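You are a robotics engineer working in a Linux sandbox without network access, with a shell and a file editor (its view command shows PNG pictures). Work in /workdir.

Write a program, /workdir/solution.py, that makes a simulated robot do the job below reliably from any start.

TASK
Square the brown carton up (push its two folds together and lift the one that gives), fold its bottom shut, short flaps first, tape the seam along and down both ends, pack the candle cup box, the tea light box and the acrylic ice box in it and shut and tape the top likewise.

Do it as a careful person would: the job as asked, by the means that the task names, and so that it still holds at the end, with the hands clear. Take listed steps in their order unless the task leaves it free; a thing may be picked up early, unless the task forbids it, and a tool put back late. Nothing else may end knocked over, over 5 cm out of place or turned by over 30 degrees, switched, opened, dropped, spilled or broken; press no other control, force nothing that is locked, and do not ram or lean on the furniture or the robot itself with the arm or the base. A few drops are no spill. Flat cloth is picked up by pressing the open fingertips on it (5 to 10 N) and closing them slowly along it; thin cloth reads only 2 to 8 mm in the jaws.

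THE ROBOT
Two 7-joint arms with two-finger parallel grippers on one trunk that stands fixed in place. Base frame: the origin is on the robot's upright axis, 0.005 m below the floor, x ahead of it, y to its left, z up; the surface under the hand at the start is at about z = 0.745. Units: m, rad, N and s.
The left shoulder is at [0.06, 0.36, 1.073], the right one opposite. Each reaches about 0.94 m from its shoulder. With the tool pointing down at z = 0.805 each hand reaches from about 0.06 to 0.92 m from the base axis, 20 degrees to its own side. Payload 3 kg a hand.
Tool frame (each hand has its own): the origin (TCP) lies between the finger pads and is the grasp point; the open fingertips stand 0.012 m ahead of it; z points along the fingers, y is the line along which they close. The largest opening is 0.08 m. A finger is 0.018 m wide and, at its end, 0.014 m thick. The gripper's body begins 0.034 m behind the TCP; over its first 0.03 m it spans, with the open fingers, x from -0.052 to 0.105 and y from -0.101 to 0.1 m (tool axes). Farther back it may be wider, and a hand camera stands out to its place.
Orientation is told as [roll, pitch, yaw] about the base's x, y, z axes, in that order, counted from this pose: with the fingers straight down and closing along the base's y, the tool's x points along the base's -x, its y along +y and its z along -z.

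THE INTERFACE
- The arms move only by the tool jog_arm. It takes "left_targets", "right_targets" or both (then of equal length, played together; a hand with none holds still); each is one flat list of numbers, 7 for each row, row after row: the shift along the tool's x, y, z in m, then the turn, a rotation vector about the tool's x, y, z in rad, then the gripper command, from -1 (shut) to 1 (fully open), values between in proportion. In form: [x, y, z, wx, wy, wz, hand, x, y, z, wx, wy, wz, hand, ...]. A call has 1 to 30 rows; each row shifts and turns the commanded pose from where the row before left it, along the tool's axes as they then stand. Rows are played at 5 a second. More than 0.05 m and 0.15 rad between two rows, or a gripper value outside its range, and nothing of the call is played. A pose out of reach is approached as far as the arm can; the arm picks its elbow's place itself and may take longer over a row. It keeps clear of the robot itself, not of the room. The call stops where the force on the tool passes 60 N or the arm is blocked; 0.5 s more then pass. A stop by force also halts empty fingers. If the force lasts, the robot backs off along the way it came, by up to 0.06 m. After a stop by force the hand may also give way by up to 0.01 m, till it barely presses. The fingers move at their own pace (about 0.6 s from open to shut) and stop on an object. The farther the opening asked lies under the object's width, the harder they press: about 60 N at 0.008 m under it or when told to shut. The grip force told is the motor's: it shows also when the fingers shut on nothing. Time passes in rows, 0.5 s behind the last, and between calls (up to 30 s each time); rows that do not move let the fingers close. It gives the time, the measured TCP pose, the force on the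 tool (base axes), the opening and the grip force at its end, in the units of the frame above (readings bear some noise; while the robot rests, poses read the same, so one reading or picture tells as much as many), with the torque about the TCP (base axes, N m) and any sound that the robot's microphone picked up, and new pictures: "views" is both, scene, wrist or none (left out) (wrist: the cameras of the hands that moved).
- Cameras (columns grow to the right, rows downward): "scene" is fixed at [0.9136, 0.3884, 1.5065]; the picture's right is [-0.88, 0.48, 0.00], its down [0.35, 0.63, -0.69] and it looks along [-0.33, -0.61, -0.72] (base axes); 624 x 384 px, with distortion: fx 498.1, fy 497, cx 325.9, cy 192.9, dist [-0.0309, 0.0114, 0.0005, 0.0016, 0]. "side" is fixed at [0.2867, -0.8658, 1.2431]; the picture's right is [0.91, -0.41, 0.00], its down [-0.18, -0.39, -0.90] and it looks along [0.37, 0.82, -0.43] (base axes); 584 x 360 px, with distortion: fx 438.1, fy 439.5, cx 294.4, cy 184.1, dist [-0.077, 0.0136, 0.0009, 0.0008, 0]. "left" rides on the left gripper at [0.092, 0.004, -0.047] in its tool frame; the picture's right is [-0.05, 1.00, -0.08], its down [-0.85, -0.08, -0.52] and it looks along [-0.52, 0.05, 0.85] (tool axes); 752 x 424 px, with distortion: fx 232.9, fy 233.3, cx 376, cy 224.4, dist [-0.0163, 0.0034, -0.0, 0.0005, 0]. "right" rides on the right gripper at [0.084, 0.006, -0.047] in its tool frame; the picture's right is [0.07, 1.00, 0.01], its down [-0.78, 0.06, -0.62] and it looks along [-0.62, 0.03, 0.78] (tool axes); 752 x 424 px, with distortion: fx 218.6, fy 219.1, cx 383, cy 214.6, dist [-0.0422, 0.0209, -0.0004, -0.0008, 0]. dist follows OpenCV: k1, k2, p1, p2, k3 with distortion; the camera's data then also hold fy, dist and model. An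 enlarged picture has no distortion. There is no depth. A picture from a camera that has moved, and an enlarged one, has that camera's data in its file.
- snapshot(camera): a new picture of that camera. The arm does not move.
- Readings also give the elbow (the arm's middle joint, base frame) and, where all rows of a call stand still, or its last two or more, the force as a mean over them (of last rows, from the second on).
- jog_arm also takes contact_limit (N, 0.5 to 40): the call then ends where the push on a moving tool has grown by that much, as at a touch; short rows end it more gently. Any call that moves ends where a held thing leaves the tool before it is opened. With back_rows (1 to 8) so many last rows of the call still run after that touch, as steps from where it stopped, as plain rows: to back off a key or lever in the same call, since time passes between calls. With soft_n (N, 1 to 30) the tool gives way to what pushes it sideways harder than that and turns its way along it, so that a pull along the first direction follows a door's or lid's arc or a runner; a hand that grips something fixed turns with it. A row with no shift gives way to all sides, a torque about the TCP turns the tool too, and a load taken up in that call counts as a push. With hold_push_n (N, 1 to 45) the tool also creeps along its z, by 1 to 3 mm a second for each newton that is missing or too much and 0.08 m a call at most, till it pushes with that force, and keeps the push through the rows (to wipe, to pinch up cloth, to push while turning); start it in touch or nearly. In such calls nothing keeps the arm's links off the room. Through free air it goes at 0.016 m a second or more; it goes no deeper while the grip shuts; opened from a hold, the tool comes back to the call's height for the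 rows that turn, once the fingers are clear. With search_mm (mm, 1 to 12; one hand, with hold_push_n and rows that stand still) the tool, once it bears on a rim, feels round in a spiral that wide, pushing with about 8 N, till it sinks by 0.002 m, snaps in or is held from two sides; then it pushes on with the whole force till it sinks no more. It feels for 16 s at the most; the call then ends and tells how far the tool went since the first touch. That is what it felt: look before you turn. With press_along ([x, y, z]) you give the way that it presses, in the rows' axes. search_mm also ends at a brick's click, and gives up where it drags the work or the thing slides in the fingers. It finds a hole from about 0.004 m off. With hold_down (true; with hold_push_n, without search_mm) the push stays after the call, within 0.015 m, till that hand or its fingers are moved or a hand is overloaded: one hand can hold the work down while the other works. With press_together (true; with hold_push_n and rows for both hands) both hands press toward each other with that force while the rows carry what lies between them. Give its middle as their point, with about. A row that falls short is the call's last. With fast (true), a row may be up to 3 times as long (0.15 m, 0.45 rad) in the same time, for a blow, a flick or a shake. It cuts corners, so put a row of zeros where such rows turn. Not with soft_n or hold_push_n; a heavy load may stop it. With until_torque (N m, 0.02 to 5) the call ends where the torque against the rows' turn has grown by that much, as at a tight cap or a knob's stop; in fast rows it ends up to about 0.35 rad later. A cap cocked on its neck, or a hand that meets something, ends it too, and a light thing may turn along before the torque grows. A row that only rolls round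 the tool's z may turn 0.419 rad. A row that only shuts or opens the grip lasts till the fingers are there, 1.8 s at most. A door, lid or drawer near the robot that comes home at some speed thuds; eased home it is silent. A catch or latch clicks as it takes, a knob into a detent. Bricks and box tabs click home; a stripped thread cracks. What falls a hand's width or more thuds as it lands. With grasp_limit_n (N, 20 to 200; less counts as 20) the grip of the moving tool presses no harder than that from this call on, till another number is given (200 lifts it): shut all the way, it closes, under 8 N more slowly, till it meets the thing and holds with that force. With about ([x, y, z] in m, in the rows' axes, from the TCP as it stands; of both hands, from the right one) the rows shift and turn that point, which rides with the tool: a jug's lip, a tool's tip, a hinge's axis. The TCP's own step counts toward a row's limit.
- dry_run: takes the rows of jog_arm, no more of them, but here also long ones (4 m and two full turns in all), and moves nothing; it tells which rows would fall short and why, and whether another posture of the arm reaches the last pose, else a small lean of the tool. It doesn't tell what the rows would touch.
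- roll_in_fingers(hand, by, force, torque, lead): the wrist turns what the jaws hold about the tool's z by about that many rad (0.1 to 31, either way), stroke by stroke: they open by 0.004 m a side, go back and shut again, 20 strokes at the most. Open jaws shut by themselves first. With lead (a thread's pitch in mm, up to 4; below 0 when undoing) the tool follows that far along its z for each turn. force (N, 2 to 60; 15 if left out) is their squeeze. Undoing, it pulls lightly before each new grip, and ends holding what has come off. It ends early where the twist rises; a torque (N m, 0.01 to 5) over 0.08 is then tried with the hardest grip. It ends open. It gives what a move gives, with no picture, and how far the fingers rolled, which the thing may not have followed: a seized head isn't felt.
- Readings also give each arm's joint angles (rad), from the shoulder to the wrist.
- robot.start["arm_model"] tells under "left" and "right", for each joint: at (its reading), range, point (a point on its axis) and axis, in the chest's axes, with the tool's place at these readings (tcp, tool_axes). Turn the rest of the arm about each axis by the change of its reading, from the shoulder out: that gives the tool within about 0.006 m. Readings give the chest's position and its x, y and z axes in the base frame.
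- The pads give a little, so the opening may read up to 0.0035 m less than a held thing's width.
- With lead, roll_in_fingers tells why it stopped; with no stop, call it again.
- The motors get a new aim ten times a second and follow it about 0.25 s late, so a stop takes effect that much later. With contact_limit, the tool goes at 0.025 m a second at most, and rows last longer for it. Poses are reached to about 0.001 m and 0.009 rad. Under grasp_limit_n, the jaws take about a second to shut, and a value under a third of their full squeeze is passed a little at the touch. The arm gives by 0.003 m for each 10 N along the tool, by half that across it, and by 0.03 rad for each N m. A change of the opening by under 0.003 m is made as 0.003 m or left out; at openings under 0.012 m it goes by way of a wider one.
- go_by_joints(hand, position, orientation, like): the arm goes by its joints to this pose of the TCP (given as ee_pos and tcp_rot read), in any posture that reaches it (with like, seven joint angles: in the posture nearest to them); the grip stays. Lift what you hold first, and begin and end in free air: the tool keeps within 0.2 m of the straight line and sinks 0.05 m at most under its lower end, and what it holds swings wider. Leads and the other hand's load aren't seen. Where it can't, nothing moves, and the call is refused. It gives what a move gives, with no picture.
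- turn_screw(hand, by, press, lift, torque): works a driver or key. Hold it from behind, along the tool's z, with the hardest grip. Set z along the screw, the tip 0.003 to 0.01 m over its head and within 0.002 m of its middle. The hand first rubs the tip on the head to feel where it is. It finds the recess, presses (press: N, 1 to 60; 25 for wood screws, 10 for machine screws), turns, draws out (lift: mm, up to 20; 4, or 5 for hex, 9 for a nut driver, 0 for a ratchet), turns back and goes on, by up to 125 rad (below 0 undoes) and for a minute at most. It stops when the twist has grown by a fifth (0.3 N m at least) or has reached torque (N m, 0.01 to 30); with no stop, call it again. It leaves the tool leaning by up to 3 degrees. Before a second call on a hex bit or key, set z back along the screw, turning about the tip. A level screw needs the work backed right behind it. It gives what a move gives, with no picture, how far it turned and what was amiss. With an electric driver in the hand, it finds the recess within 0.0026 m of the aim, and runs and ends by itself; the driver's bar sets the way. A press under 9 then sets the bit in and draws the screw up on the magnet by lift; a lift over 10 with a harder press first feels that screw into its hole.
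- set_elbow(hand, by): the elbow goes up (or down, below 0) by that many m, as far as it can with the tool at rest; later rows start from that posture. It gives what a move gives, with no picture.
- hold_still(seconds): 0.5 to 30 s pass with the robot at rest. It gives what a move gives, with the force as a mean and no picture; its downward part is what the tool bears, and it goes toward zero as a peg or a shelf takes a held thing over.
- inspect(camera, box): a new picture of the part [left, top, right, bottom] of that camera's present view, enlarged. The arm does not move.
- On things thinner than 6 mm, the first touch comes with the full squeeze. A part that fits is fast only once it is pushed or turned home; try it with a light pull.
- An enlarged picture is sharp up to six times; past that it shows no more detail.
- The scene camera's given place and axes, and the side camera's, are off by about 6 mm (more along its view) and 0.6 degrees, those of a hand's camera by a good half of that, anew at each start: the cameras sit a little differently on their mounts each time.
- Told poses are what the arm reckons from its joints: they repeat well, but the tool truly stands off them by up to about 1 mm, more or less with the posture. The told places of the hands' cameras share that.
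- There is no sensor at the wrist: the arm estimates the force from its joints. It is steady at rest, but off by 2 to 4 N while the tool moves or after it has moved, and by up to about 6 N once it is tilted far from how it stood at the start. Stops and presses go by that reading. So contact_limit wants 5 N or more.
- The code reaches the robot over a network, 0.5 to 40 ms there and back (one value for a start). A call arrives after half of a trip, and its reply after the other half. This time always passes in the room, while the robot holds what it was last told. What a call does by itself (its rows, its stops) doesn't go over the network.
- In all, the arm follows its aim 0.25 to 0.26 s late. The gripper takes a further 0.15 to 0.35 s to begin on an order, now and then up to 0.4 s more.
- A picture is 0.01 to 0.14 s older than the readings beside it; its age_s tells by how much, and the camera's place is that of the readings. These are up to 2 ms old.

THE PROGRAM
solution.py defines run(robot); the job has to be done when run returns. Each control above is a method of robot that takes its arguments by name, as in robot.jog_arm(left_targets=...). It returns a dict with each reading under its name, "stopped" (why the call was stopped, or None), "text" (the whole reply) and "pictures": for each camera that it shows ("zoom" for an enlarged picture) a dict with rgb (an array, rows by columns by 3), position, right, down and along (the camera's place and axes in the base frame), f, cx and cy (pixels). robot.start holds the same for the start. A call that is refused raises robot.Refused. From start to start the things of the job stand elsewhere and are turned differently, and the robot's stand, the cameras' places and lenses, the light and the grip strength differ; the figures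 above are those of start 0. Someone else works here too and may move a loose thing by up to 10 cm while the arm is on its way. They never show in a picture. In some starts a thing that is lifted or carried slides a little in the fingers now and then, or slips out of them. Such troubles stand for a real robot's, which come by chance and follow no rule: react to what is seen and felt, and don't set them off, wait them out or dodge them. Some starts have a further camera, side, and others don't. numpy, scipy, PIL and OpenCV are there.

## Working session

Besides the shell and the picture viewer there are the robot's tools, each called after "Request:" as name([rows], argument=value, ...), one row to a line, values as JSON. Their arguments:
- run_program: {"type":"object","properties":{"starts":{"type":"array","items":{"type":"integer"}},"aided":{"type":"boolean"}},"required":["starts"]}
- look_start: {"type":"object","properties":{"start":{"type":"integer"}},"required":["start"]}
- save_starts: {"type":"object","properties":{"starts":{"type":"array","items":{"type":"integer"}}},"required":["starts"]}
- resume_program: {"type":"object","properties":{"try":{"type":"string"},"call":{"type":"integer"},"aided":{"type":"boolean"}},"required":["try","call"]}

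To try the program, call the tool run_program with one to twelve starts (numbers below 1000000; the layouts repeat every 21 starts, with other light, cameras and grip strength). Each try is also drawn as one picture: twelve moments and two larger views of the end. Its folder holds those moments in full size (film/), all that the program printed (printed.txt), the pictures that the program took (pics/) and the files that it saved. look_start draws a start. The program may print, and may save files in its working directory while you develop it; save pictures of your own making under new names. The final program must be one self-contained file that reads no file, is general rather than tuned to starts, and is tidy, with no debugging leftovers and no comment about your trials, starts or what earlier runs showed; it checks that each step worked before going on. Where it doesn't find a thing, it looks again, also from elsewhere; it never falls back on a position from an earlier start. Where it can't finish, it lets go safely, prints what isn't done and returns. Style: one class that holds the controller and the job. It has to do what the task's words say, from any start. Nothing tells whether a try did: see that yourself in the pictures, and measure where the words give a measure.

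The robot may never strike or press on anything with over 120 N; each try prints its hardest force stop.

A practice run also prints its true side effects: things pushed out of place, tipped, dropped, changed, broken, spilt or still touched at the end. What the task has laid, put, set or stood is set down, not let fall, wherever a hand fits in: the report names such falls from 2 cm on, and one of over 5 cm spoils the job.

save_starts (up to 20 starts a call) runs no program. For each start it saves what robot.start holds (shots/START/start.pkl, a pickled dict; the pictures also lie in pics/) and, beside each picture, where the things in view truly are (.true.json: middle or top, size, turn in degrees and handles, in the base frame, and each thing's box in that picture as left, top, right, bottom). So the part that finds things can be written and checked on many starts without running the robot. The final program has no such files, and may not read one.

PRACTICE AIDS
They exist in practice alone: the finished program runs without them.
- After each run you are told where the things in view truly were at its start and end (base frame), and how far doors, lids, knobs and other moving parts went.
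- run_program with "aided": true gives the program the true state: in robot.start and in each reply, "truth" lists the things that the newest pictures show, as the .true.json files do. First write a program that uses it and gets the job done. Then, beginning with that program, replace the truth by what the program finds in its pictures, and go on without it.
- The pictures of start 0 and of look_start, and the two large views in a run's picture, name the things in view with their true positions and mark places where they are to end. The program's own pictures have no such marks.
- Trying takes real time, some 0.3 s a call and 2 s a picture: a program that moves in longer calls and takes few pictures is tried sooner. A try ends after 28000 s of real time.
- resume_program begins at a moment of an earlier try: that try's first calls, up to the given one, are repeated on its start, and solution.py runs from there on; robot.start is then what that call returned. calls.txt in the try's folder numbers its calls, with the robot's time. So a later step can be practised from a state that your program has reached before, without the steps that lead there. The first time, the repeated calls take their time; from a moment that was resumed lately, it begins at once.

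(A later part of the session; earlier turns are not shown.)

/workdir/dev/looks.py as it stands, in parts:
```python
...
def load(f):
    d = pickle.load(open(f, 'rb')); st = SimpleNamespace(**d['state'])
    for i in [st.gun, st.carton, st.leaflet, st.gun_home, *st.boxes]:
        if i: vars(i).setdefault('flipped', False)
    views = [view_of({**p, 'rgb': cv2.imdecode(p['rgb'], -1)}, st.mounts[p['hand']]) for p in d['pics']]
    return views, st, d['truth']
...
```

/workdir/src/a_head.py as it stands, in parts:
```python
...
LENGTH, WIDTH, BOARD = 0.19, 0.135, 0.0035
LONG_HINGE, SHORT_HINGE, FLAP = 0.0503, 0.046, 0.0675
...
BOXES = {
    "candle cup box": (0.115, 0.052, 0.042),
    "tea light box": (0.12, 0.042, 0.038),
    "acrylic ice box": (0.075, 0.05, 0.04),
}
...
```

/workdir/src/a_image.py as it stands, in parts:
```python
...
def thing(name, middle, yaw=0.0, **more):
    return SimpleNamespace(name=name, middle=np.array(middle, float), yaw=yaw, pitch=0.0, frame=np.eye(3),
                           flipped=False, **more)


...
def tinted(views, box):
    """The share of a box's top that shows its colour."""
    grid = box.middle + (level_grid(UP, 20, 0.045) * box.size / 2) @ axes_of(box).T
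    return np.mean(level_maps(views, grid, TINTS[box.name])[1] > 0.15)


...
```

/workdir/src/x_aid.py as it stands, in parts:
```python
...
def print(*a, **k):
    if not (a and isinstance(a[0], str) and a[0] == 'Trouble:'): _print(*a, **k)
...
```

```bash
cd /workdir && cat src/d_plan.py src/h_tape.py
```

```text
    # ------------------------------------------------------------------ planning

    def on_table(self, points):
        """How far each point lies inside the table's edges."""
        return np.min([1 + 0 * points @ X] + [offset - points @ normal for normal, offset in self.table_edges], axis=0)

    def standing(self, place, yaw, shut, folds=0.0):
        """The squared carton as it would stand on its flaps' tips or on its shut bottom."""
        middle = np.r_[place[:2], self.table + (TO_SHUT_FACE if shut else TO_FLAP_TIPS)]
        return thing("carton", middle, yaw, lying=False, angle=90.0, folds=np.full(4, folds), lower_fold=90 * shut)

    def upended(self, carton):
        """The carton on its flaps' tips at the place of the work, turned the shortest way for work on the
        short flaps."""
        yaw = carton.yaw + wrap(self.work.yaws[False] - carton.yaw, 180)
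        return changed(self.standing(self.work.place, yaw, False), angle=carton.angle)

    def ways_to_raise(self, carton, away):
        """The ways to the lying carton's flap of those hands that reach the place where it is to stand."""
        ways, goal = raising(carton, away), self.upended(carton)
        return [(hand, pose) for hand, pose in ways
                if strain(hand, *dangling(pose, carton, goal, 0.06)) < 0.995] or ways

    def work_at(self, yaw, long, states):
        """The hands' outermost stages round a carton at the origin, and the room that this work takes up.
        Each state tells whether the carton stands on its shut bottom, and whether its upper end is being closed."""
        stages, items = [], []
        for shut, closing in states:
            carton = self.standing(np.zeros(2), yaw, shut, -55.0 * shut)
            stages += [{"left": on_flap(*flap, 12)} for flap in swivelling(carton, carton.middle, -90)[::3]]
            items += [changed(carton, yaw=yaw + by) for by in (0, 30, 60)]
            if shut:
                stages += [bending(held_flaps(carton, long), *stage) for stage in ((107, 0.08), (55, 0))]
            elif long:
                stages += [clasping(carton, *stage)
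                           for stage in ((0, 0, -0.03), (0.06, 60, 0), (0.06, 120, 0), (-0.048, 180, -0.03))]
            if closing:
                guns = [rolling(carton, *place) for place in TAPE_CORNERS if long]
                stages += [pushing(carton, sides(carton, long), *stage) for stage in ((-62, 0.05), (-25, 0))]
                stages += [trapping(carton, fold, 0, away)
                           for fold in (carton.folds[1], 60) for away in (0, 0.04) if not long]
                stages += [{"right": (gun.middle, gun.frame @ DOWN)} for gun in guns]
                items += guns
        return stages, taken_up(stages, items)

    def plan_work(self):
        """Chooses where the carton is to stand, and its yaws for work on the long and on the short flaps."""
        places, options = level_grid(X * 0.56, 10, 0.016).reshape(-1, 3), {True: [], False: []}
        states = (False, True), (True, False), (True, True)
        for long, yaw in ((True, 0), (True, 5), (True, 10), (False, -100), (False, -90), (False, -80)):
            stages, points = self.work_at(yaw, long, states[::2])
            leaflet, gun = (clearance(points + places[:, None], blocks_of([item])) for item in (self.leaflet, self.gun))
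            cost = risk(reach_to_spare(stages, places), leaflet, self.on_table(places) - 0.11) + 0.1 * risk(gun.clip(0))
            options[long].append((cost + 0.004 * abs(wrap(yaw, 90)) + 0.5 * length(places - X * 0.56), yaw))
        best = sum(np.min([*map(first, choices)], axis=0) for choices in options.values()).argmin()
        yaws = {long: min(choices, key=lambda choice: choice[0][best])[1] for long, choices in options.items()}
        ahead, whole = (np.concatenate([self.work_at(yaw, long, part)[1] for long, yaw in yaws.items()]) + places[best]
                        for part in (states[:2], states[::2]))
        self.work = SimpleNamespace(place=places[best], yaws=yaws, room_ahead=ahead, whole_room=whole,
                                    tall=self.standing(places[best], yaws[True], False, 45.0),
                                    splayed=self.standing(places[best], yaws[False], True, -55.0),
                                    gun=self.within_grasp(self.gun, [self.leaflet]))
        self.log("work")

    def plan_opening(self):
        """Chooses where the flat carton is to be opened. Returns it there, and the room that squaring it up takes."""
        flat, fixed, options = self.carton, blocks_of([self.leaflet, self.gun]), []
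        shifts = level_grid(self.work.place - flat.middle * [1, 1, 0], 10, 0.02).reshape(-1, 3)
        gun_way = self.way_of_gun(self.leaflet)
        for by in range(-100, 101, 10):
            turned, ajar = (changed(flat, yaw=flat.yaw + by, angle=angle) for angle in (FLAT, 35))
            stages, ways = [opening(turned, *stage) for stage in OPENING[::3]], self.ways_to_raise(ajar, 0.02)
            points = taken_up(stages + [dict(ways)], [turned])
            ends = flat.middle + heading(turned.yaw) * [[-0.095], [0.2]] + shifts[:, None]
            cost = risk(reach_to_spare(stages, shifts) - 0.01, most_room(ways, shifts, fixed) - 0.01,
                        clearance(points + shifts[:, None], fixed),
                        self.on_table(flat.middle + shifts) - 0.08, self.on_table(ends).min(axis=1) - 0.03)
            cost += 8 * (0.01 - self.apart(ajar, shifts, gun_way)).clip(0)
            options += [(effort, changed(turned, middle=flat.middle + shift), points + shift)
                        for effort, shift in zip(cost + 0.7 * length(shifts) + 0.001 * abs(by), shifts) if effort < 3]
        least = min(clearance(outline(flat), fixed), 0.01) - 0.003
        standing = [self.standing(self.work.place, yaw, True) for yaw in range(0, 180, 15)]
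        for _, goal, points in sorted(options, key=first):
            if clearance(taken_up([], between(flat, goal)), fixed) > least:
                return goal, np.r_[points, taken_up([], standing)]
        raise RuntimeError("there is no room to open the carton")

    def others(self, *items):
        names = [item.name for item in items]
        return [other for other in (self.leaflet, self.gun, self.carton, *self.boxes)
                if other and other.name not in names]

    def free_grips(self, item, pitches=PITCHES):
        return [way for way in grips(item, pitches) if room(*way, blocks_of(self.others(item))) > 0.002]

    def shifts_on_table(self, item, cells, cell):
        """The shifts that leave a thing safely on the table, and its outline after each."""
        shifts = level_grid(0 * X, cells, cell).reshape(-1, 3)
        rims = outline(item) + shifts[:, None]
        safe = self.on_table(rims).min(axis=1) > (0.005 if item.name in BOXES else -0.03)
        safe &= length((item.middle + shifts)[:, :2]) < 1.05
        return shifts[safe], rims[safe]

    def within_grasp(self, item, others, pitches=PITCHES):
        """The thing at the nearest place that it can slide to among the others, and where it is good to grip."""
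        (shifts, rims), solid = self.shifts_on_table(item, 30, 0.01), blocks_of(others)
        least = min(clearance(outline(item), solid), 0.006) - 0.002
        cost = risk(most_room(grips(item, pitches), shifts, solid) - 0.003) + 0.5 * length(shifts)
        ways = [way for way in tows(item) + presses(item) if room(*way, solid) > -0.005]
        cost += 0.2 * risk(most_room(ways or presses(item), shifts, solid).clip(0))
        cost += np.any([clearance(rims - shifts[:, None] * share, solid) < least
                        for share in np.arange(0, 1, 0.1)], axis=0)
        require(cost.min(initial=1) < 1, "the %s cannot be got at" % item.name)
        return changed(item, middle=item.middle + shifts[cost.argmin()])

    def uncovering(self, item, pitches):
        """The least shift of the squared carton that leaves room to grip a thing or, failing this, one that leaves
        room to set it down elsewhere; else None."""
        carton, solid = self.carton, blocks_of(self.others(self.carton))
        shifts = self.shifts_on_table(changed(carton, folds=np.zeros(4)), 14, 0.015)[0]
        freed = np.max([np.minimum(room(hand, pose, blocks_of(self.others(item, carton))),
                                   clearance(arm_points(hand, *pose) - shifts[:, None], bulk(carton)) - 0.008)
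                        for hand, pose in grips(item, pitches)], axis=0)
        points = taken_up([shifting(carton)], [carton])
        passing = np.min([clearance(points + shifts[:, None] * share, solid)
                          for share in np.linspace(0.2, 1, 5)], axis=0)
        stages = [shifting(carton), {nearer_hands(item)[0]: (carton.middle, DOWN)}]
        cost = risk(passing, reach_to_spare(stages, shifts), self.on_table(carton.middle + shifts) - 0.06)
        away = shifts @ unit(carton.middle - item.middle) * bool(self.free_grips(item))
        cost += np.minimum(risk(freed - 0.002), 1.15 - 4.5 * away.clip(0, 0.12))
        cost += 0.5 * length(shifts) + (length(shifts) < 0.021)
        return shifts[cost.argmin()] if cost.min() < 1 else None

    def moves_ahead(self, item, shifts):
        """How often a thing would have to be moved again before it is used, for each shift of these."""
        work, fixed = self.work, [self.leaflet, self.work.gun if item.name in BOXES else None]
        upright = most_room(grips(item, PACKING.get(item.name, [0])[-1:]), shifts, blocks_of([work.splayed, *fixed]))
        hidden = [most_room(grips(item, PITCHES), shifts, blocks_of([carton, *fixed])) < 0.015
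                  for carton in (work.tall, work.splayed)]
        in_the_way = np.minimum(self.apart(item, shifts, work.room_ahead), upright) < 0.015
        before_gun = risk((self.apart(item, shifts, work.gun_way) - 0.012).clip(0)) * (item.name in BOXES)
        return sum(hidden) + in_the_way + 3 * before_gun

    def apart(self, item, shifts, busy):
        return clearance(busy[busy[:, 2] < self.table + 0.08] - shifts[:, None], blocks_of([item]))

    def free_spot(self, item, busy, pitches):
        """The thing at a place that it can be lifted to and gripped at again, or None. That is clear of the busy points
        or, failing this, nearer the middle, where the other hand can take it on."""
        others, options = self.others(item), []
        solid, loose = blocks_of(others), blocks_of([other for other in others if other.name in (*BOXES, "tape gun")])
        for by in range(-90, 91, 30):
            turned = changed(item, yaw=item.yaw + by)
            if item.name in BOXES:
                turned.middle = np.r_[item.middle[:2], self.table + item.size[2] / 2]
            shifts, rims = self.shifts_on_table(turned, 40, 0.015)
            cost = risk(clearance(rims, solid) - 0.005, clearance(rims, loose) - 0.03,
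                        self.on_table(rims).min(axis=1) + 0.01)
            shifts, cost = shifts[cost < 1], cost[cost < 1]
            ways = [(hand, carried(pose, item, turned)) for hand, pose in self.free_grips(item)]
            cost += risk(most_room(ways, shifts, solid) - 0.003)
            shifts, cost = shifts[cost < 1], cost[cost < 1]
            margins = self.apart(turned, shifts, busy) - 0.012, most_room(grips(turned, pitches), shifts, solid) - 0.005
            parked = risk(*margins) + 0.5 * (length(shifts) + self.moves_ahead(turned, shifts))
            passed_on = 6 + 5 * length(item.middle + shifts - self.work.place)
            effort = np.where(np.min(margins, axis=0) > 0, parked, passed_on) + cost + 0.0003 * abs(by)
            options += [(value, changed(turned, middle=turned.middle + shift)) for value, shift in zip(effort, shifts)]
        least, spot = min(options, key=first, default=(6, item))
        if least >= 6:
            return None if near(item, spot, 0.04, 360) else spot
        waiting = [box for box in self.boxes if box is not item and clearance(busy, blocks_of([box])) < 0.012]
        return leaving_room([option for option in options if option[0] < 6], len(waiting))

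    # ------------------------------------------------------------------ tape

    def hold_down(self, along, axes, opening):
        """Presses the left fingertips on the long flaps, so that they lie shut."""
        spot = self.carton.middle + seam(self.carton) * along + UP * TO_SHUT_FACE
        pose = touching(spot, UP, axes), axes, jaws(opening)
        if self.holding_down:
            self.travel({"left": raised(pose, 0.07)})
        else:
            self.approach(self.carton, {"left": raised(pose, 0.07)})
        free = self.force("left")[2]
        self.move({"left": raised(pose, 0.005)}, speed=0.05)
        self.move({"left": raised(pose, -0.006)}, speed=0.02)
        self.shift(["left"], UP * 0.00035 * (self.force("left")[2] - free - HOLDING_FORCE), speed=0.02)
        self.holding_down = True
        self.log("holding")

    def roll(self, *places, speed=0.04):
        """Brings the gun's roller through places: along the seam, over the carton's middle, and the gun's slope."""
        way = []
        for place in places:
            count = int(abs(place[2] - self.roller[2]) / 5) + 1
            way += [self.holding(rolling(self.carton, *step))
                    for step in np.linspace(self.roller, place, count + 1)[1:]]
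            self.roller = np.array(place)
        self.follow({"right": way + way[-1:] * 2}, speed=speed, spin=0.45)
        self.log("roll")

    def roller_place(self):
        position, axes = self.pose("right")
        offset = position + axes @ (self.load.offset + self.load.axes @ ROLLER) - self.carton.middle
        return np.array([offset @ seam(self.carton), offset[2]])

    def press(self, normal, *places):
        """Rolls through places on a surface whose normal is given in the section. Tape sticks only under a firm
        roller, so each aim lies as far beyond where the roller stands as the arm gives under the rolling force."""
        direction = seam(self.carton) * normal[0] + UP * normal[1]
        for place in places:
            lever = np.cross(rolling(self.carton, *place).frame @ ROLLER, direction)
            beyond = 0.001 + ROLLING_FORCE * (0.00015 + 0.03 * lever @ lever)
            self.roll(place - np.r_[normal, 0] * ((place[:2] - self.roller_place()) @ normal + beyond))

    def feel(self, normal):
        """Brings the roller onto a surface."""
        direction = seam(self.carton) * normal[0] + UP * normal[1]
        free = self.force("right") @ direction
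        for _ in range(6):
            self.press(normal, self.roller)
            if self.force("right") @ direction - free > 4 or "rip" in self.heard():
                return
        raise RuntimeError("the roller does not meet the carton")

    def straighten_gun(self):
        """The left hand looks at the hanging gun, and pushes it straight where it has drooped in the right
        one's fingers."""
        load, ahead, (position, axes) = self.load, seam(self.carton), self.aim["right"]
        for _ in range(3):
            self.travel({"left": (self.carton.middle - ahead * 0.04 + UP * 0.34, lean(-ahead, 45), OPEN)})
            self.look_at_load("left", DROOPS)
            if load.axes[2, 0] < sin(2.5):
                return
            load.axes, tool = DOWN, lean(axes[:, 2], 70)
            plate = position + axes @ (load.offset + DOWN @ SIDE_PLATE - UP * 0.005)
            pose = touching(plate, axes[:, 2], tool), tool, jaws(0.014)
            before, away = ((pose[0] + axes[:, 2] * distance, *pose[1:]) for distance in (0.08, 0.16))
            self.follow({"left": [raised(away, 0.1), before]})
            self.follow({"left": [pose] * 3}, speed=0.04)
            self.log("straightened")
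            self.follow({"left": [before, raised(away, 0.1)]})
        raise RuntimeError("the tape gun does not sit straight")

    def tape_far_end(self):
        self.roll((0.112, 0.005, 10))
        self.feel((1, 0))
        self.press((1, 0), *((0.1, height, 10) for height in (0.005, 0.024, 0.042)))
        self.roll((self.roller[0], 0.064, 10), (0.087, 0.064, 10))

    def tape_seam(self):
        """Rolls along the seam, while the left hand changes from its near end to its far one."""
        left = sides(self.carton, True)["left"]
        places = [(along, 0.06, slope) for along, slope in SEAM]
        self.feel((0, 1))
        self.press((0, 1), *places[:4])
        self.shift(["left"], UP * 0.06, speed=0.1)
        self.move({"left": (self.aim["left"][0] + left * 0.2 + UP * 0.03, lean(left, 15), jaws(0.028))})
        self.press((0, 1), *places[4:])
        self.hold_down(0.06, lean(left, 15), 0.028)

    def tape_near_end(self):
        """Rolls down the near wall, from just under its edge, and tips the gun till its blade cuts the tape."""
        self.roll((-0.097, 0.061, -52), (-0.117, 0.064, -62), (-0.117, 0.034, -65), (-0.111, 0.034, -65), speed=0.025)
        self.feel((-1, 0))
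        self.press((-1, 0), *((-0.1, height, -65) for height in (0.031, 0.018, 0.005, 0.002)))
        for slope in range(-54, -11, 6):
            self.roll((*self.roller[:2], slope))
            if "snap" in self.heard():
                break
        self.roll((-0.13, 0.01, slope))

    def check_tape(self):
        """Looks at the strip from several places, since glare hides a part of it from any one."""
        carton, hand = self.carton, nearer_hands(self.carton)[0]
        views = self.find(carton)
        self.make_way(hand)
        for out in (seam(carton), -seam(carton)):
            views += self.look_from({hand: (carton.middle + out * 0.1 + UP * 0.15, lean(out, 0), OPEN)})
        contrast = np.max([tape_contrast(view, carton) for view in views], axis=0)
        self.log("taped", contrast)
        require(contrast.min() > 0.08, "the tape does not lie along the seam and down both ends")

    def lay_strip(self):
        """Lays one strip up the far end, along the seam and down the near end."""
        carton = self.carton
        self.ready_gun()
        self.restore_carton()
        self.take(self.gun, [self.gun], [0])
        self.roller = 0.14, 0.12, 10
        self.swing_gun(rolling(carton, *self.roller))
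        self.straighten_gun()
        self.hold_down(-0.07, lean(-seam(carton), 20), 0.074)
        self.roll(self.roller, (0.14, 0.005, 10), speed=0.15)
        self.settle(["right"])
        self.aim["right"] = self.pose("right")
        self.tape_far_end()
        self.tape_seam()
        self.tape_near_end()
        self.holding_down, self.strip_cut, carton.folds[:] = False, True, 90
        self.shift(["left"], UP * 0.08, speed=0.1)
        self.home("left")
        self.roll((-0.13, 0.15, -10), speed=0.15)
        self.swing_gun()
        self.set_down(changed(self.gun))

    def tape(self):
        """Lays a strip, unless an attempt that was cut short has laid one, and checks it."""
        if not self.strip_cut:
            self.lay_strip()
        self.strip_cut = False
        self.check_tape()
```

```bash
cd /workdir && sed -n 120,178p src/g_flaps.py; sed -n 397,408p runs/131_start154/calls.txt | cut -c1-260; cat src/x_aid.py | head -120
```

```text
        """Brings the squared carton to a place, turned as the work wants it."""
        carton, long = self.carton, abs(wrap(self.carton.yaw, 180)) < 45
        goal = changed(carton, middle=np.r_[place[:2], carton.middle[2]],
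                       yaw=carton.yaw + wrap(self.work.yaws[long] - carton.yaw, 180))
        if near(carton, goal, 0.02, 6):
            return
        if min(carton.folds) < 20:
            return self.draw_by_flap(goal)
        turned = 2 * carton.lower_fold
        self.clasp(turned, 0.02, 0.015)
        self.move(*(clasping(step, 0.035, turned, SQUEEZE) for step in between(carton, goal)),
                  *(clasping(goal, 0.021, turned, squeeze) for squeeze in (SQUEEZE, -0.03)), speed=0.05, spin=0.3)
        self.move(clasping(goal, 0.19, turned, -0.06))
        vars(carton).update(vars(goal))
        self.find_carton()

    def restore_carton(self):
        self.bring_carton(self.work.place)

    def turn_over(self):
        """Turns the carton between both hands onto its shut bottom."""
        carton = changed(self.carton)
        if carton.lower_fold:
            return
        self.clasp(0, 0, 0.06)
        self.move(*(clasping(carton, 0.06, turned, SQUEEZE) for turned in range(6, 181, 6)),
                  clasping(carton, -0.035, 180, SQUEEZE), speed=0.07)
        self.move(clasping(carton, -0.05, 180, SQUEEZE), speed=0.025, contact_limit=8)
        self.log("turned")
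        vars(self.carton).update(vars(self.standing(carton.middle, carton.yaw, True)))
        self.work.room_ahead = NOWHERE
        self.move(clasping(carton, -0.047, 180, -0.03), speed=0.06)
        self.move(clasping(carton, 0.17, 180, -0.06))
        self.find_carton()

    def shows_inside(self, box):
        views, carton = self.find(self.carton), self.carton
        inside = changed(box, middle=carton.middle, yaw=carton.yaw, size=(LENGTH, WIDTH, 2 * SHORT_HINGE))
        return tinted(views, inside) > 0.08

    def set_in(self, box):
        """Sets a box crosswise into the carton, at any depth that lets the flaps shut."""
        offset, height, roll, *pitches = PACKING[box.name]
        self.clear_away(box, self.work.room_ahead, pitches)
        along = heading(wrap(self.carton.yaw - 90, 180) + 90)
        middle = np.r_[(self.carton.middle + along * offset)[:2], self.table + height]
        goals = [changed(box, middle=middle, yaw=bearing(along) + by, frame=turn(np.cross(along, UP), roll))
                 for by in (90, -90)]
        goal, over = self.take(box, goals, pitches), 0.095 if roll else 0.06
        self.approach(self.carton, {self.load.hand: raised(self.holding(goal), over + 0.04)})
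        self.set_down(goal, over, slack=0.08 - height)

    def pack(self, name):
        """Packs a box, unless an attempt that was cut short has left it in the carton."""
        box = next(box for box in self.boxes if box.name == name)
        if not ((box is self.slipped or near(box, self.carton, 0.06, 360)) and self.shows_inside(box)):
            self.set_in(box)
        self.boxes = [other for other in self.boxes if other is not box]

397 1112.7 s jog_arm
398 1115.3 s jog_arm
399 1116.6 s jog_arm
400 1117.9 s jog_arm
401 1120.1 s jog_arm
402 1123.9 s jog_arm
403 1125.0 s jog_arm
404 1126.7 s jog_arm
405 1127.8 s jog_arm
406 1129.0 s jog_arm
407 1132.5 s jog_arm
408 1134.0 s jog_arm
import pickle, os, sys, traceback, zlib, base64
np.set_printoptions(precision=4, suppress=True, linewidth=200)


class Counter:
    def __init__(s, robot, base):
        s.robot, s.n, s.start, s.Refused, s.truth = robot, base, robot.start, robot.Refused, {}
        s.take(robot.start)
    def take(s, o):
        t = o.get('truth') or []
        t = {x['name']: x for x in (t.get('things', []) if isinstance(t, dict) else t)}
        if o.get('pictures') or 'last' not in s.__dict__: s.last = t; s.truth.update(t)
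        return o
    def __getattr__(s, k):
        def call(**kw):
            o = s.take(getattr(s.robot, k)(**kw))
            s.n += 1
            if s.n > 1300: raise KeyError('call cap')
            if k == 'jog_arm':
                odd = [l[:160] for l in o['text'].split('\n') if not l.startswith(('time', 'left_', 'right_', 'chest', 'left joints allow', 'right joints allow', 'stops so far'))]
                odd = [l[:28] if 'as much as was asked' in l else l for l in odd if 'icture' not in l]
                if odd: say('  [%d]' % s.n, odd, *[np.round(o[h + '_joint angles'], 1) for h in HANDS if 'reach' in o['text'] and h + ' hand out' in o['text']])
            return o
        return call


def panel_centres(th, fl):
    w = np.array([np.cos(th), 0, np.sin(th)]); S, T, N = np.eye(3); m = np.array([np.sin(th), 0, -np.cos(th)])
    o = N * 0.00175; W = {'front': (o, N, 0.0503), 'back': (o + w * WIDTH, -N, 0.0503), 'left': (o - S * LENGTH / 2 + w * WIDTH / 2, m, 0.046), 'right': (o + S * LENGTH / 2 + w * WIDTH / 2, -m, 0.046)}
    out = {}
    for k, (c, i, h) in W.items():
        out['brown carton' if k == 'front' else 'brown carton %s wall' % k] = c - i * 0.00175
        for e, sg in (('top', 1), ('bottom', -1)):
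            n = 'brown carton %s %s flap' % (k, e); a = np.radians(fl.get(n, 0))
            out[n] = c + T * sg * (h + 0.0342 * np.cos(a)) + i * (0.0342 * np.sin(a) - 0.00175)
    return out


class Aided(CartonJob):
    snaps, close_up = True, False
    def true_state(s, cams=('scene', 'side')):
        r = s.robot
        if cams: r.truth = {k: v for k, v in r.truth.items() if 'carton' not in k}
        for c in cams:
            try: r.snapshot(camera=c)
            except r.Refused: pass
        t = r.truth if cams else r.last; fl = {k: v['now'] for k, v in t.items() if 'flap' in k}
        th = [t[k]['now'] for k in ('brown carton left wall', 'brown carton right wall') if k in t] + [180 - t[k]['now'] for k in ('brown carton back wall',) if k in t]
        th = np.radians((th + [88.88])[0]); M = panel_centres(th, fl); K = [k for k in M if k in t]
        if len(K) < 3: return None
        A = np.array([M[k] for k in K]); B = np.array([t[k]['centre'] for k in K])
        R = Rotation.align_vectors(B - B.mean(0), A - A.mean(0))[0].as_matrix(); o = B.mean(0) - R @ A.mean(0)
        mid = o + R @ (np.array([np.cos(th), 0, np.sin(th)]) * WIDTH / 2 + [0, 0, 0.00175])
        return SimpleNamespace(middle=mid, R=R, origin=o + R[:, 2] * 0.00175, angle=np.degrees(th), flaps=fl, yaw=bearing(R[:, 0]))
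    def told(s, c):
        return '' if c is None else 'th %.1f %s mid %s yaw %.1f T %s' % (c.angle, ' '.join('%s%s=%.0f' % (k.split()[2][0], k.split()[3][0], v) for k, v in sorted(c.flaps.items(), key=lambda a: a[0].split()[3] + a[0]) if abs(v) > 2), np.round(c.middle, 3), c.yaw, np.round(c.R[:, 1], 3))
    def off(s, i):
        if i.name == 'carton':
            c = s.true_state(())
            if c is None: return 'at %s %.1f ang %.1f' % (np.round(i.middle, 3), i.yaw, i.angle)
            return 'off %s yaw %.1f ang %.1f' % (np.round((i.middle - (c.origin if i.lying else c.middle)) * 1000), wrap(i.yaw - c.yaw, 180), i.angle)
        t = s.robot.last.get('red tape gun' if i.name == 'tape gun' else i.name)
        if not t: return 'at %s %.1f' % (np.round(i.middle, 3), i.yaw)
        m = np.array(t['centre']) - (i.name == 'tape gun') * (heading(t['yaw']) * 0.037 + heading(t['yaw'] + 90) * 0.0168)
        return 'off %s yaw %.1f' % (np.round((i.middle - m) * 1000), wrap(bearing(axes_of(i)[:, 0]) - t['yaw'], 180))
    def log(s, tag, *a):
        if tag == 'approach': txt = '%s %s | there %s | gain %.2f support %.2f' % (a[0].name, s.off(a[0]), s.off(a[1]), a[3], a[4])
        elif tag == 'found': txt = '%s %s support %.2f' % (a[0].name, s.off(a[0]), a[1])
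        elif tag == 'load': txt = '%s %s pitch %.1f shift %s support %.2f gap %.4f %.0f N' % (a[0].name, s.off(a[0]), a[0].pitch, np.round(1000 * (s.pose(s.load.hand)[1].T @ (a[0].middle - s.pose(s.load.hand)[0]) - s.load.offset), 1), a[1], s.gap(s.load.hand), s.reading[s.load.hand + '_finger_force'])
        elif tag == 'carton': txt = '%s folds %s || %s' % (s.off(s.carton), np.round(s.carton.folds), s.told(s.true_state(())))
        elif tag == 'taped': txt = str(np.round(a[0], 2))
        elif tag == 'closed': txt = str(np.round(a, 1))
        elif tag == 'work': txt = '%s %s %s' % (s.work.place, s.work.yaws, np.round(a, 2))
        elif tag == 'roll': txt = '%s %s R%s L%s' % (np.round(s.roller, 4), s.roller_place(), s.force('right'), s.force('left')) + (' gap %.1f %s' % (s.gap('right') * 1000, s.told(s.true_state())) if s.close_up else '')
        else: txt = '%s L%s R%s | %s' % (' '.join(str(np.round(x, 4)) for x in a), s.force('left'), s.force('right'), s.told(s.true_state()) if s.snaps else '')
        say('%d %s: %s' % (s.robot.n, tag, txt), *['twist %s %.2f' % (h, s.twist(h)) for h in HANDS if s.twist(h) > 0.6 and tag in ('found', 'approach', 'trouble')])
    def look(s, hands=HANDS):
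        views = CartonJob.look(s, hands)
        pics = [{**v.picture, 'hand': h, 'rgb': cv2.imencode('.png', v.picture['rgb'])[1]} for v, h in zip(views, hands)]
        if s.work: pickle.dump(dict(pics=pics, truth=s.robot.last, state=s.state()), open('look_%d.pkl' % s.robot.n, 'wb'))
        return views
    def state(s):
        return {k: v for k, v in s.__dict__.items() if k not in ('robot', 'reading', 'skip', 'until')}
    done, skip, until = 0, 0, 99
    def insist(s, step, *a):
        if s.skip: s.skip -= 1; return
        if s.done >= s.until: raise RuntimeError('until')
        CartonJob.insist(s, step, *a); s.done += 1
        pickle.dump(s.state(), open('state_%d.pkl' % s.robot.n, 'wb'))
        say('== %d step %d %s t=%.0f' % (s.robot.n, s.done, step.__name__, s.reading['time']))
    def recover(s):
        say('TROUBLE ' + ' < '.join('%s:%d' % (f.name, f.lineno) for f in traceback.extract_tb(sys.exc_info()[2])[:0:-1]), sys.exc_info()[1])
        if not s.robot.retry: raise RuntimeError('no retry')
        CartonJob.recover(s)


def say(*a):
    with open('log.txt', 'a') as f: print(*a, file=f)


def begin(robot, retry=False):
    j = Aided(Counter(robot, BASE)); j.robot.retry = retry; j.snaps = bool(robot.start.get('truth')) or BASE > 0
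    if STATE: j.__dict__.update(pickle.loads(zlib.decompress(base64.b64decode(STATE)))); j.skip = j.done
    return j
def zoom(s, cam, P, rad):
    pic = s.robot.snapshot(camera=cam)['pictures'][cam]; d = P - pic['position']; z = d @ pic['along']
    u, v, r = pic['cx'] + pic['f'] * (d @ pic['right']) / z, pic['cy'] + pic['f'] * (d @ pic['down']) / z, rad / z * pic['f']
    H, W = pic['rgb'].shape[:2]
    s.robot.inspect(camera=cam, box=[int(max(0, u - r * W / H)), int(max(0, v - r)), int(min(W, u + r * W / H)), int(min(H, v + r))])
_print = print
def print(*a, **k):
    if not (a and isinstance(a[0], str) and a[0] == 'Trouble:'): _print(*a, **k)
def guarded(job):
    try: job.run()
    except Exception as e: say('CRASH', traceback.format_exc()); print('CRASH', repr(e))
```

```bash
cd /workdir && cat dev/looks.py; ls runs | awk -F_ '{print $1}' | sort -u | tail -20 | tr '\n' ' '; du -sh runs; grep -h "closed:\|load: [cta][aec]" runs/13*/log.txt runs/12*/log.txt | grep -v "tape gun" | head -50 | cut -c1-150
```

```text
import glob, pickle, sys, re
src = ''.join(open(f).read() for f in sorted(glob.glob('/workdir/src/[a-x]_*.py')))
exec(compile(src, 'all', 'exec'))
def load(f):
    d = pickle.load(open(f, 'rb')); st = SimpleNamespace(**d['state'])
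    for i in [st.gun, st.carton, st.leaflet, st.gun_home, *st.boxes]:
        if i: vars(i).setdefault('flipped', False)
    views = [view_of({**p, 'rgb': cv2.imdecode(p['rgb'], -1)}, st.mounts[p['hand']]) for p in d['pics']]
    return views, st, d['truth']
def tagged(pattern, tag):
    for log in sorted(glob.glob('/workdir/runs/%s/log.txt' % pattern)):
        for l in open(log):
            m = re.match(r'(\d+) %s' % tag, l)
            if m:
                f = log.replace('log.txt', 'look_%s.pkl' % m.group(1))
                if os.path.exists(f): yield f, l
def true_folds(c, truth):
    out = np.full(4, np.nan)
    for k, v in truth.items():
        if 'flap' in k and v['centre'][2] > c.middle[2]:
            w = k.split()[2]; wall = truth.get('brown carton' if w == 'front' else 'brown carton %s wall' % w) or v
            d = np.array(wall['centre']) - c.middle
            a, b = np.linalg.solve(np.array([heading(c.yaw), heading(c.yaw + c.angle)])[:, :2].T, d[:2])
            out[(1 if b > 0 else 3) if w in ('front', 'back') else (0 if a > 0 else 2)] = v['now']
    return out
112 113 114 115 116 117 118 119 120 121 122 123 124 125 126 127 128 129 130 131 18G	runs
20 closed: [-1.   0.6  2.7]
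23 load: acrylic ice box at [0.64  0.316 0.811] 0.0 pitch 0.4 shift [-5.1  0.   3.1] support 0.70 gap 0.0496 3 N
36 closed: [-1.   0.6  2.9]
47 closed: [-1.4  0.6  3. ]
50 load: candle cup box at [ 0.849 -0.555  0.815] 0.0 pitch 0.4 shift [-2.7 -0.   1.4] support 0.77 gap 0.0512 4 N
65 closed: [-1.   0.6  2.9]
68 load: tea light box at [0.356 0.078 0.811] 0.0 pitch -1.1 shift [-3.6  0.   1.8] support 0.73 gap 0.0416 3 N
314 closed: [-1.   0.6  2.1]
320 load: candle cup box at [0.559 0.015 0.91 ] 0.0 pitch -0.4 shift [-2.2 -0.   1.1] support 0.87 gap 0.0516 2 N
336 closed: [-1.   0.6  2.2]
342 load: tea light box at [ 0.571 -0.059  0.91 ] 0.0 pitch 0.5 shift [-3.2  0.   3.6] support 0.81 gap 0.0416 2 N
358 closed: [-1.4  1.   3.9]
364 load: acrylic ice box at [0.555 0.002 0.905] 0.0 pitch 1.6 shift [-2.5  0.   1.1] support 0.50 gap 0.0496 4 N
21 closed: [-1.4  0.8  3.3]
24 load: candle cup box at [0.837 0.099 0.829] 0.0 pitch 0.5 shift [-0.5 -0.  -1.8] support 0.60 gap 0.0514 4 N
38 closed: [-0.9  0.5  2.6]
41 load: tea light box at [ 0.79  -0.62   0.824] 0.0 pitch -0.3 shift [0.2 0.  1.8] support 0.89 gap 0.0416 2 N
80 closed: [-1.3  0.9  3.5]
83 load: tea light box at [ 0.892 -0.169  0.823] 0.0 pitch -0.5 shift [-0.6 -0.   1.8] support 0.81 gap 0.0416 4 N
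328 closed: [-1.1  0.9  3.1]
333 load: candle cup box at [ 0.622 -0.089  0.924] 0.0 pitch -0.2 shift [-2.  -0.  -1.4] support 0.58 gap 0.0518 3 N
350 closed: [-0.9  0.5  2.5]
353 load: tea light box at [ 0.818 -0.273  0.826] 0.0 pitch 0.0 shift [-1.2  0.   0.8] support 0.85 gap 0.0416 3 N
366 closed: [-1.3  0.9  3.9]
371 load: tea light box at [ 0.625 -0.161  0.924] 0.0 pitch -0.5 shift [-1.9  0.   0.7] support 0.78 gap 0.0416 3 N
399 closed: [-1.6  1.3  4.2]
405 load: acrylic ice box at [ 0.542 -0.084  0.914] 0.0 pitch -1.0 shift [-3.6 -0.   3.8] support 0.24 gap 0.0486 0 N
21 closed: [-0.9  0.9  4.9]
24 load: candle cup box at [0.753 0.345 0.815] 0.0 pitch 0.2 shift [-0.8 -0.   2.3] support 0.75 gap 0.0520 6 N
39 closed: [-1.1  1.2  6.8]
42 load: tea light box at [ 0.787 -0.076  0.813] 0.0 pitch -0.1 shift [-1.2  0.   1.5] support 0.59 gap 0.0421 6 N
175 closed: [-1.   0.9  6.1]
179 load: acrylic ice box at [0.705 0.216 0.812] 0.0 pitch -0.0 shift [-1.   0.   2.7] support 0.89 gap 0.0499 6 N
320 closed: [-0.9  0.6  4.9]
326 load: candle cup box at [0.521 0.033 0.91 ] 0.0 pitch 0.1 shift [-0.8  0.   2.7] support 0.86 gap 0.0517 5 N
342 closed: [-1.1  1.   5.2]
347 load: tea light box at [ 0.536 -0.038  0.911] 0.0 pitch 0.3 shift [-2.4 -0.   2.1] support 0.77 gap 0.0419 5 N
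364 closed: [-1.3  1.7  9.5]
369 load: acrylic ice box at [0.525 0.022 0.903] 0.0 pitch 0.7 shift [-1.6 -0.   4. ] support 0.51 gap 0.0504 9 N
20 closed: [-1.   0.7  3.5]
23 load: candle cup box at [ 0.833 -0.62   0.82 ] 0.0 pitch -0.2 shift [-3.4 -0.   2.8] support 0.88 gap 0.0517 3 N
36 closed: [-1.5  1.1  5.6]
39 load: tea light box at [0.636 0.134 0.819] 0.0 pitch 0.0 shift [ 0.2 -0.   2.2] support 0.65 gap 0.0416 6 N
67 closed: [-1.3  1.   6.5]
70 load: acrylic ice box at [ 0.388 -0.032  0.819] 0.0 pitch -1.0 shift [ 0.6 -0.   2.5] support 0.65 gap 0.0497 7 N
20 closed: [-1.2  1.   7. ]
23 load: candle cup box at [0.538 0.509 0.811] 0.0 pitch -0.3 shift [-1.4 -0.   0.9] support 0.60 gap 0.0518 6 N
36 closed: [-1.1  1.   6.9]
39 load: tea light box at [0.642 0.603 0.808] 0.0 pitch -0.3 shift [-0.8 -0.   1.1] support 0.56 gap 0.0419 6 N
52 closed: [-1.2  1.4  8.1]
```

```bash
cd /workdir && cat > tmp/st.py <<'E'
import glob,re,numpy as np
W={'candle':(0.052,0.042),'tea':(0.042,0.038),'acrylic':(0.05,0.04)}
rows=[];allc=[]
for log in sorted(glob.glob('runs/1[123]*/log.txt')):
    c=None
    for l in open(log):
        m=re.match(r'\d+ closed: \[(.*)\]',l)
        if m:
            c=[float(x) for x in m[1].split()]
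            if len(c)==3: allc.append(c+[log])
            else: c=None
        m=re.match(r'(\d+) load: (\w+).*support (\S+) gap (\S+) (\S+) N',l)
        if m and m[2] in W and c:
            g=float(m[4]); w=min(W[m[2]],key=lambda w:abs(w-g))
            rows.append((c[0],c[1],c[2],1000*(g-w)-c[0],float(m[5]),float(m[3]),log[5:-8],m[1],m[2]))
print(len(rows))
a=np.array([r[:6] for r in rows])
print(np.percentile(a,[0,1,5,50,95,100],axis=0).round(2))
for r in sorted(rows,key=lambda r:r[4])[:12]: print(np.round(r[:6],2),r[6:])
print()
for r in sorted(rows,key=lambda r:r[3]-r[1])[:8]: print(np.round(r[:6],2),r[6:])
print()
for r in sorted(rows,key=lambda r:r[5])[:8]: print(np.round(r[:6],2),r[6:])
for c in sorted(allc,key=lambda c:c[2])[:25]: print(c)
E
python3 tmp/st.py
```

```text
222
[[-1.6   0.2   1.    0.2   0.    0.24]
 [-1.5   0.3   1.5   0.22  1.21  0.41]
 [-1.4   0.41  1.8   0.5   2.    0.49]
 [-1.    0.8   3.4   0.9   4.    0.68]
 [-0.9   1.29  6.79  1.2   6.    0.88]
 [-0.8   1.7   9.5   1.7   9.    0.92]]
[-1.6   1.3   4.2   0.2   0.    0.24] ('131_start154', '405', 'acrylic')
[-0.9   0.2   1.5   0.2   1.    0.77] ('110_start50', '24', 'candle')
[-0.9   0.2   1.6   0.2   1.    0.65] ('110_start50', '337', 'candle')
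[-1.1   0.6   1.4   0.6   2.    0.75] ('110_start50', '44', 'tea')
[-1.    0.6   1.7   0.6   2.    0.78] ('110_start50', '199', 'acrylic')
[-1.1   0.6   2.2   0.6   2.    0.74] ('110_start50', '359', 'tea')
[-1.1   0.5   2.4   0.5   2.    0.65] ('110_start84', '23', 'tea')
[-1.    0.7   3.1   0.7   2.    0.68] ('110_start85', '319', 'candle')
[-1.1   0.9   3.    0.9   2.    0.67] ('110_start85', '344', 'tea')
[-1.1   0.9   1.9   0.9   2.    0.51] ('110_start89', '338', 'candle')
[-1.    0.8   3.1   0.8   2.    0.46] ('110_start98', '368', 'tea')
[-0.9   0.4   2.8   0.4   2.    0.86] ('114_start107', '357', 'candle')

[-1.6   1.3   4.2   0.2   0.    0.24] ('131_start154', '405', 'acrylic')
[-1.4  1.5  6.2  1.2  5.   0.8] ('110_start90', '76', 'acrylic')
[-0.9   0.9   3.4   0.6   4.    0.92] ('114_start90', '402', 'tea')
[-0.9   1.1   1.8   0.9   3.    0.86] ('114_start21', '385', 'acrylic')
[-1.4   0.9   4.4   0.7   4.    0.56] ('110_start100', '43', 'tea')
[-1.3   0.8   4.4   0.6   4.    0.81] ('114_start100', '43', 'tea')
[-1.    0.6   3.5   0.5   3.    0.73] ('110_start78', '192', 'candle')
[-1.3   1.1   4.7   1.1   4.    0.74] ('110_start101', '364', 'acrylic')

[-1.6   1.3   4.2   0.2   0.    0.24] ('131_start154', '405', 'acrylic')
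[-1.1   1.    5.3   1.    5.    0.39] ('131_start164', '58', 'acrylic')
[-1.    0.4   1.8   0.9   3.    0.41] ('114_start76', '24', 'candle')
[-1.    0.5   2.9   0.5   3.    0.43] ('110_start84', '42', 'acrylic')
[-1.5   1.    4.8   1.    5.    0.43] ('131_start164', '352', 'acrylic')
[-1.    0.8   2.7   0.8   3.    0.44] ('110_start98', '42', 'tea')
[-1.3   1.2   5.2   1.2   4.    0.44] ('114_start90', '109', 'candle')
[-0.9   0.6   2.3   0.6   3.    0.44] ('131_start164', '40', 'tea')
[-1.0, 0.5, 1.0, 'runs/114_start76/log.txt']
[-1.1, 0.6, 1.4, 'runs/110_start50/log.txt']
[-0.9, 0.2, 1.5, 'runs/110_start50/log.txt']
[-1.0, 0.4, 1.5, 'runs/110_start76/log.txt']
[-1.0, 0.5, 1.5, 'runs/110_start76/log.txt']
[-0.9, 0.2, 1.6, 'runs/110_start50/log.txt']
[-1.0, 0.4, 1.6, 'runs/114_start76/log.txt']
[-1.0, 0.6, 1.7, 'runs/110_start50/log.txt']
[-1.0, 0.5, 1.7, 'runs/114_start76/log.txt']
[-1.0, 0.8, 1.8, 'runs/114_start21/log.txt']
[-0.9, 1.1, 1.8, 'runs/114_start21/log.txt']
[-1.0, 0.4, 1.8, 'runs/114_start76/log.txt']
[-1.0, 1.0, 1.8, 'runs/131_start160/log.txt']
[-1.1, 0.9, 1.9, 'runs/110_start89/log.txt']
[-1.0, 0.5, 1.9, 'runs/114_start113/log.txt']
[-0.9, 0.9, 1.9, 'runs/114_start21/log.txt']
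[-0.9, 0.9, 1.9, 'runs/131_start161/log.txt']
[-1.0, 0.6, 2.0, 'runs/114_start76/log.txt']
[-1.0, 0.3, 2.0, 'runs/114_start84/log.txt']
[-1.0, 0.8, 2.0, 'runs/131_start160/log.txt']
[-1.0, 0.8, 2.0, 'runs/131_start162/log.txt']
[-1.0, 0.7, 2.1, 'runs/110_start76/log.txt']
[-1.0, 0.6, 2.1, 'runs/131_start150/log.txt']
[-1.2, 1.3, 2.1, 'runs/131_start160/log.txt']
[-1.0, 0.8, 2.1, 'runs/131_start162/log.txt']
```

```bash
cd /workdir && cat > tmp/ins.py <<'E'
exec(open('dev/looks.py').read())
for log in sorted(glob.glob('runs/1[123]*/log.txt')):
    n=0; out=[]
    lines=open(log).read().split('\n')
    for i,l in enumerate(lines):
        m=re.match(r'== (\d+) step (\d+) (\w+)',l)
        if m and m[3]=='find_carton' or m and m[2]=='17':
            f=log.replace('log.txt','look_%s.pkl'%m[1])
            if not os.path.exists(f): continue
            try: views,st,truth=load(f)
            except Exception as e: continue
            c=st.carton
            out.append(m[2]+':'+' '.join('%.2f'%tinted(views,thing(name,c.middle,c.yaw,size=(LENGTH,WIDTH,2*SHORT_HINGE))) for name in BOXES))
    if out: print(log[5:-8].ljust(14),'   '.join(out))
E
OMP_NUM_THREADS=1 python3 tmp/ins.py
```

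```text
110_start100   18:0.32 0.00 0.00   20:0.34 0.36 0.00
110_start101   18:0.34 0.00 0.00   20:0.41 0.30 0.00   22:0.06 0.20 0.42
110_start102   18:0.41 0.00 0.00   20:0.44 0.33 0.00   22:0.08 0.19 0.44
110_start50    18:0.35 0.00 0.00   20:0.37 0.38 0.00   22:0.05 0.21 0.43
110_start78    18:0.34 0.00 0.00   20:0.36 0.39 0.00   22:0.07 0.23 0.42
110_start85    18:0.36 0.00 0.00   20:0.38 0.32 0.00   22:0.06 0.20 0.42
110_start89    18:0.37 0.00 0.00   20:0.39 0.33 0.00   22:0.10 0.21 0.40
110_start90    18:0.35 0.00 0.00   20:0.39 0.32 0.00   22:0.08 0.21 0.38
110_start95    18:0.37 0.00 0.00   20:0.39 0.31 0.00   22:0.06 0.20 0.43
110_start98    18:0.35 0.00 0.00   20:0.44 0.32 0.00   22:0.11 0.19 0.44
114_start103   18:0.29 0.00 0.00   20:0.30 0.25 0.00   22:0.05 0.21 0.42
114_start104   18:0.37 0.00 0.00   20:0.43 0.30 0.00   22:0.08 0.20 0.40
114_start106   18:0.35 0.00 0.00   20:0.38 0.28 0.00   22:0.07 0.21 0.37
114_start107   18:0.40 0.00 0.00   20:0.43 0.31 0.00   22:0.13 0.23 0.38
114_start112   18:0.35 0.00 0.00   20:0.40 0.32 0.00   22:0.13 0.23 0.38
114_start113   18:0.32 0.00 0.00   20:0.35 0.35 0.00   22:0.02 0.22 0.44
114_start21    18:0.34 0.00 0.00   20:0.37 0.40 0.00   22:0.06 0.23 0.42
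114_start67    18:0.32 0.00 0.00   20:0.38 0.20 0.00   22:0.10 0.09 0.40
114_start76    18:0.32 0.00 0.00   20:0.34 0.34 0.00   22:0.05 0.23 0.40
114_start84    18:0.34 0.00 0.00   20:0.37 0.36 0.00   22:0.07 0.22 0.39
114_start90    18:0.35 0.00 0.00   20:0.40 0.34 0.00   22:0.08 0.21 0.38
126_start139   18:0.38 0.00 0.00   20:0.46 0.35 0.00   22:0.15 0.21 0.42
126_start143   18:0.40 0.01 0.00   20:0.46 0.33 0.00   22:0.13 0.20 0.42
131_start150   17:0.00 0.00 0.00   19:0.33 0.00 0.00   21:0.36 0.31 0.00   23:0.07 0.22 0.40
131_start154   17:0.00 0.00 0.00   19:0.37 0.01 0.00   21:0.42 0.34 0.00   23:0.35 0.30 0.00
131_start155   17:0.00 0.00 0.00   19:0.37 0.01 0.00   21:0.38 0.28 0.00   23:0.11 0.22 0.39
131_start157   17:0.00 0.00 0.00   19:0.31 0.00 0.00   21:0.36 0.22 0.00   23:0.05 0.20 0.42
131_start158   17:0.00 0.00 0.00   19:0.38 0.00 0.00   21:0.42 0.33 0.00   23:0.07 0.20 0.43
131_start159   17:0.00 0.00 0.00   19:0.35 0.00 0.00   21:0.37 0.34 0.00   23:0.07 0.24 0.41
131_start160   17:0.00 0.00 0.00   19:0.32 0.01 0.00   21:0.33 0.34 0.00   23:0.10 0.19 0.38
131_start161   17:0.00 0.00 0.00   19:0.42 0.00 0.00   21:0.45 0.31 0.00   23:0.14 0.21 0.41
131_start162   17:0.00 0.00 0.00   19:0.35 0.01 0.00   21:0.38 0.36 0.00
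131_start163   17:0.00 0.00 0.00
131_start164   17:0.00 0.00 0.00   19:0.26 0.00 0.00   21:0.33 0.16 0.00   23:0.07 0.14 0.39
```

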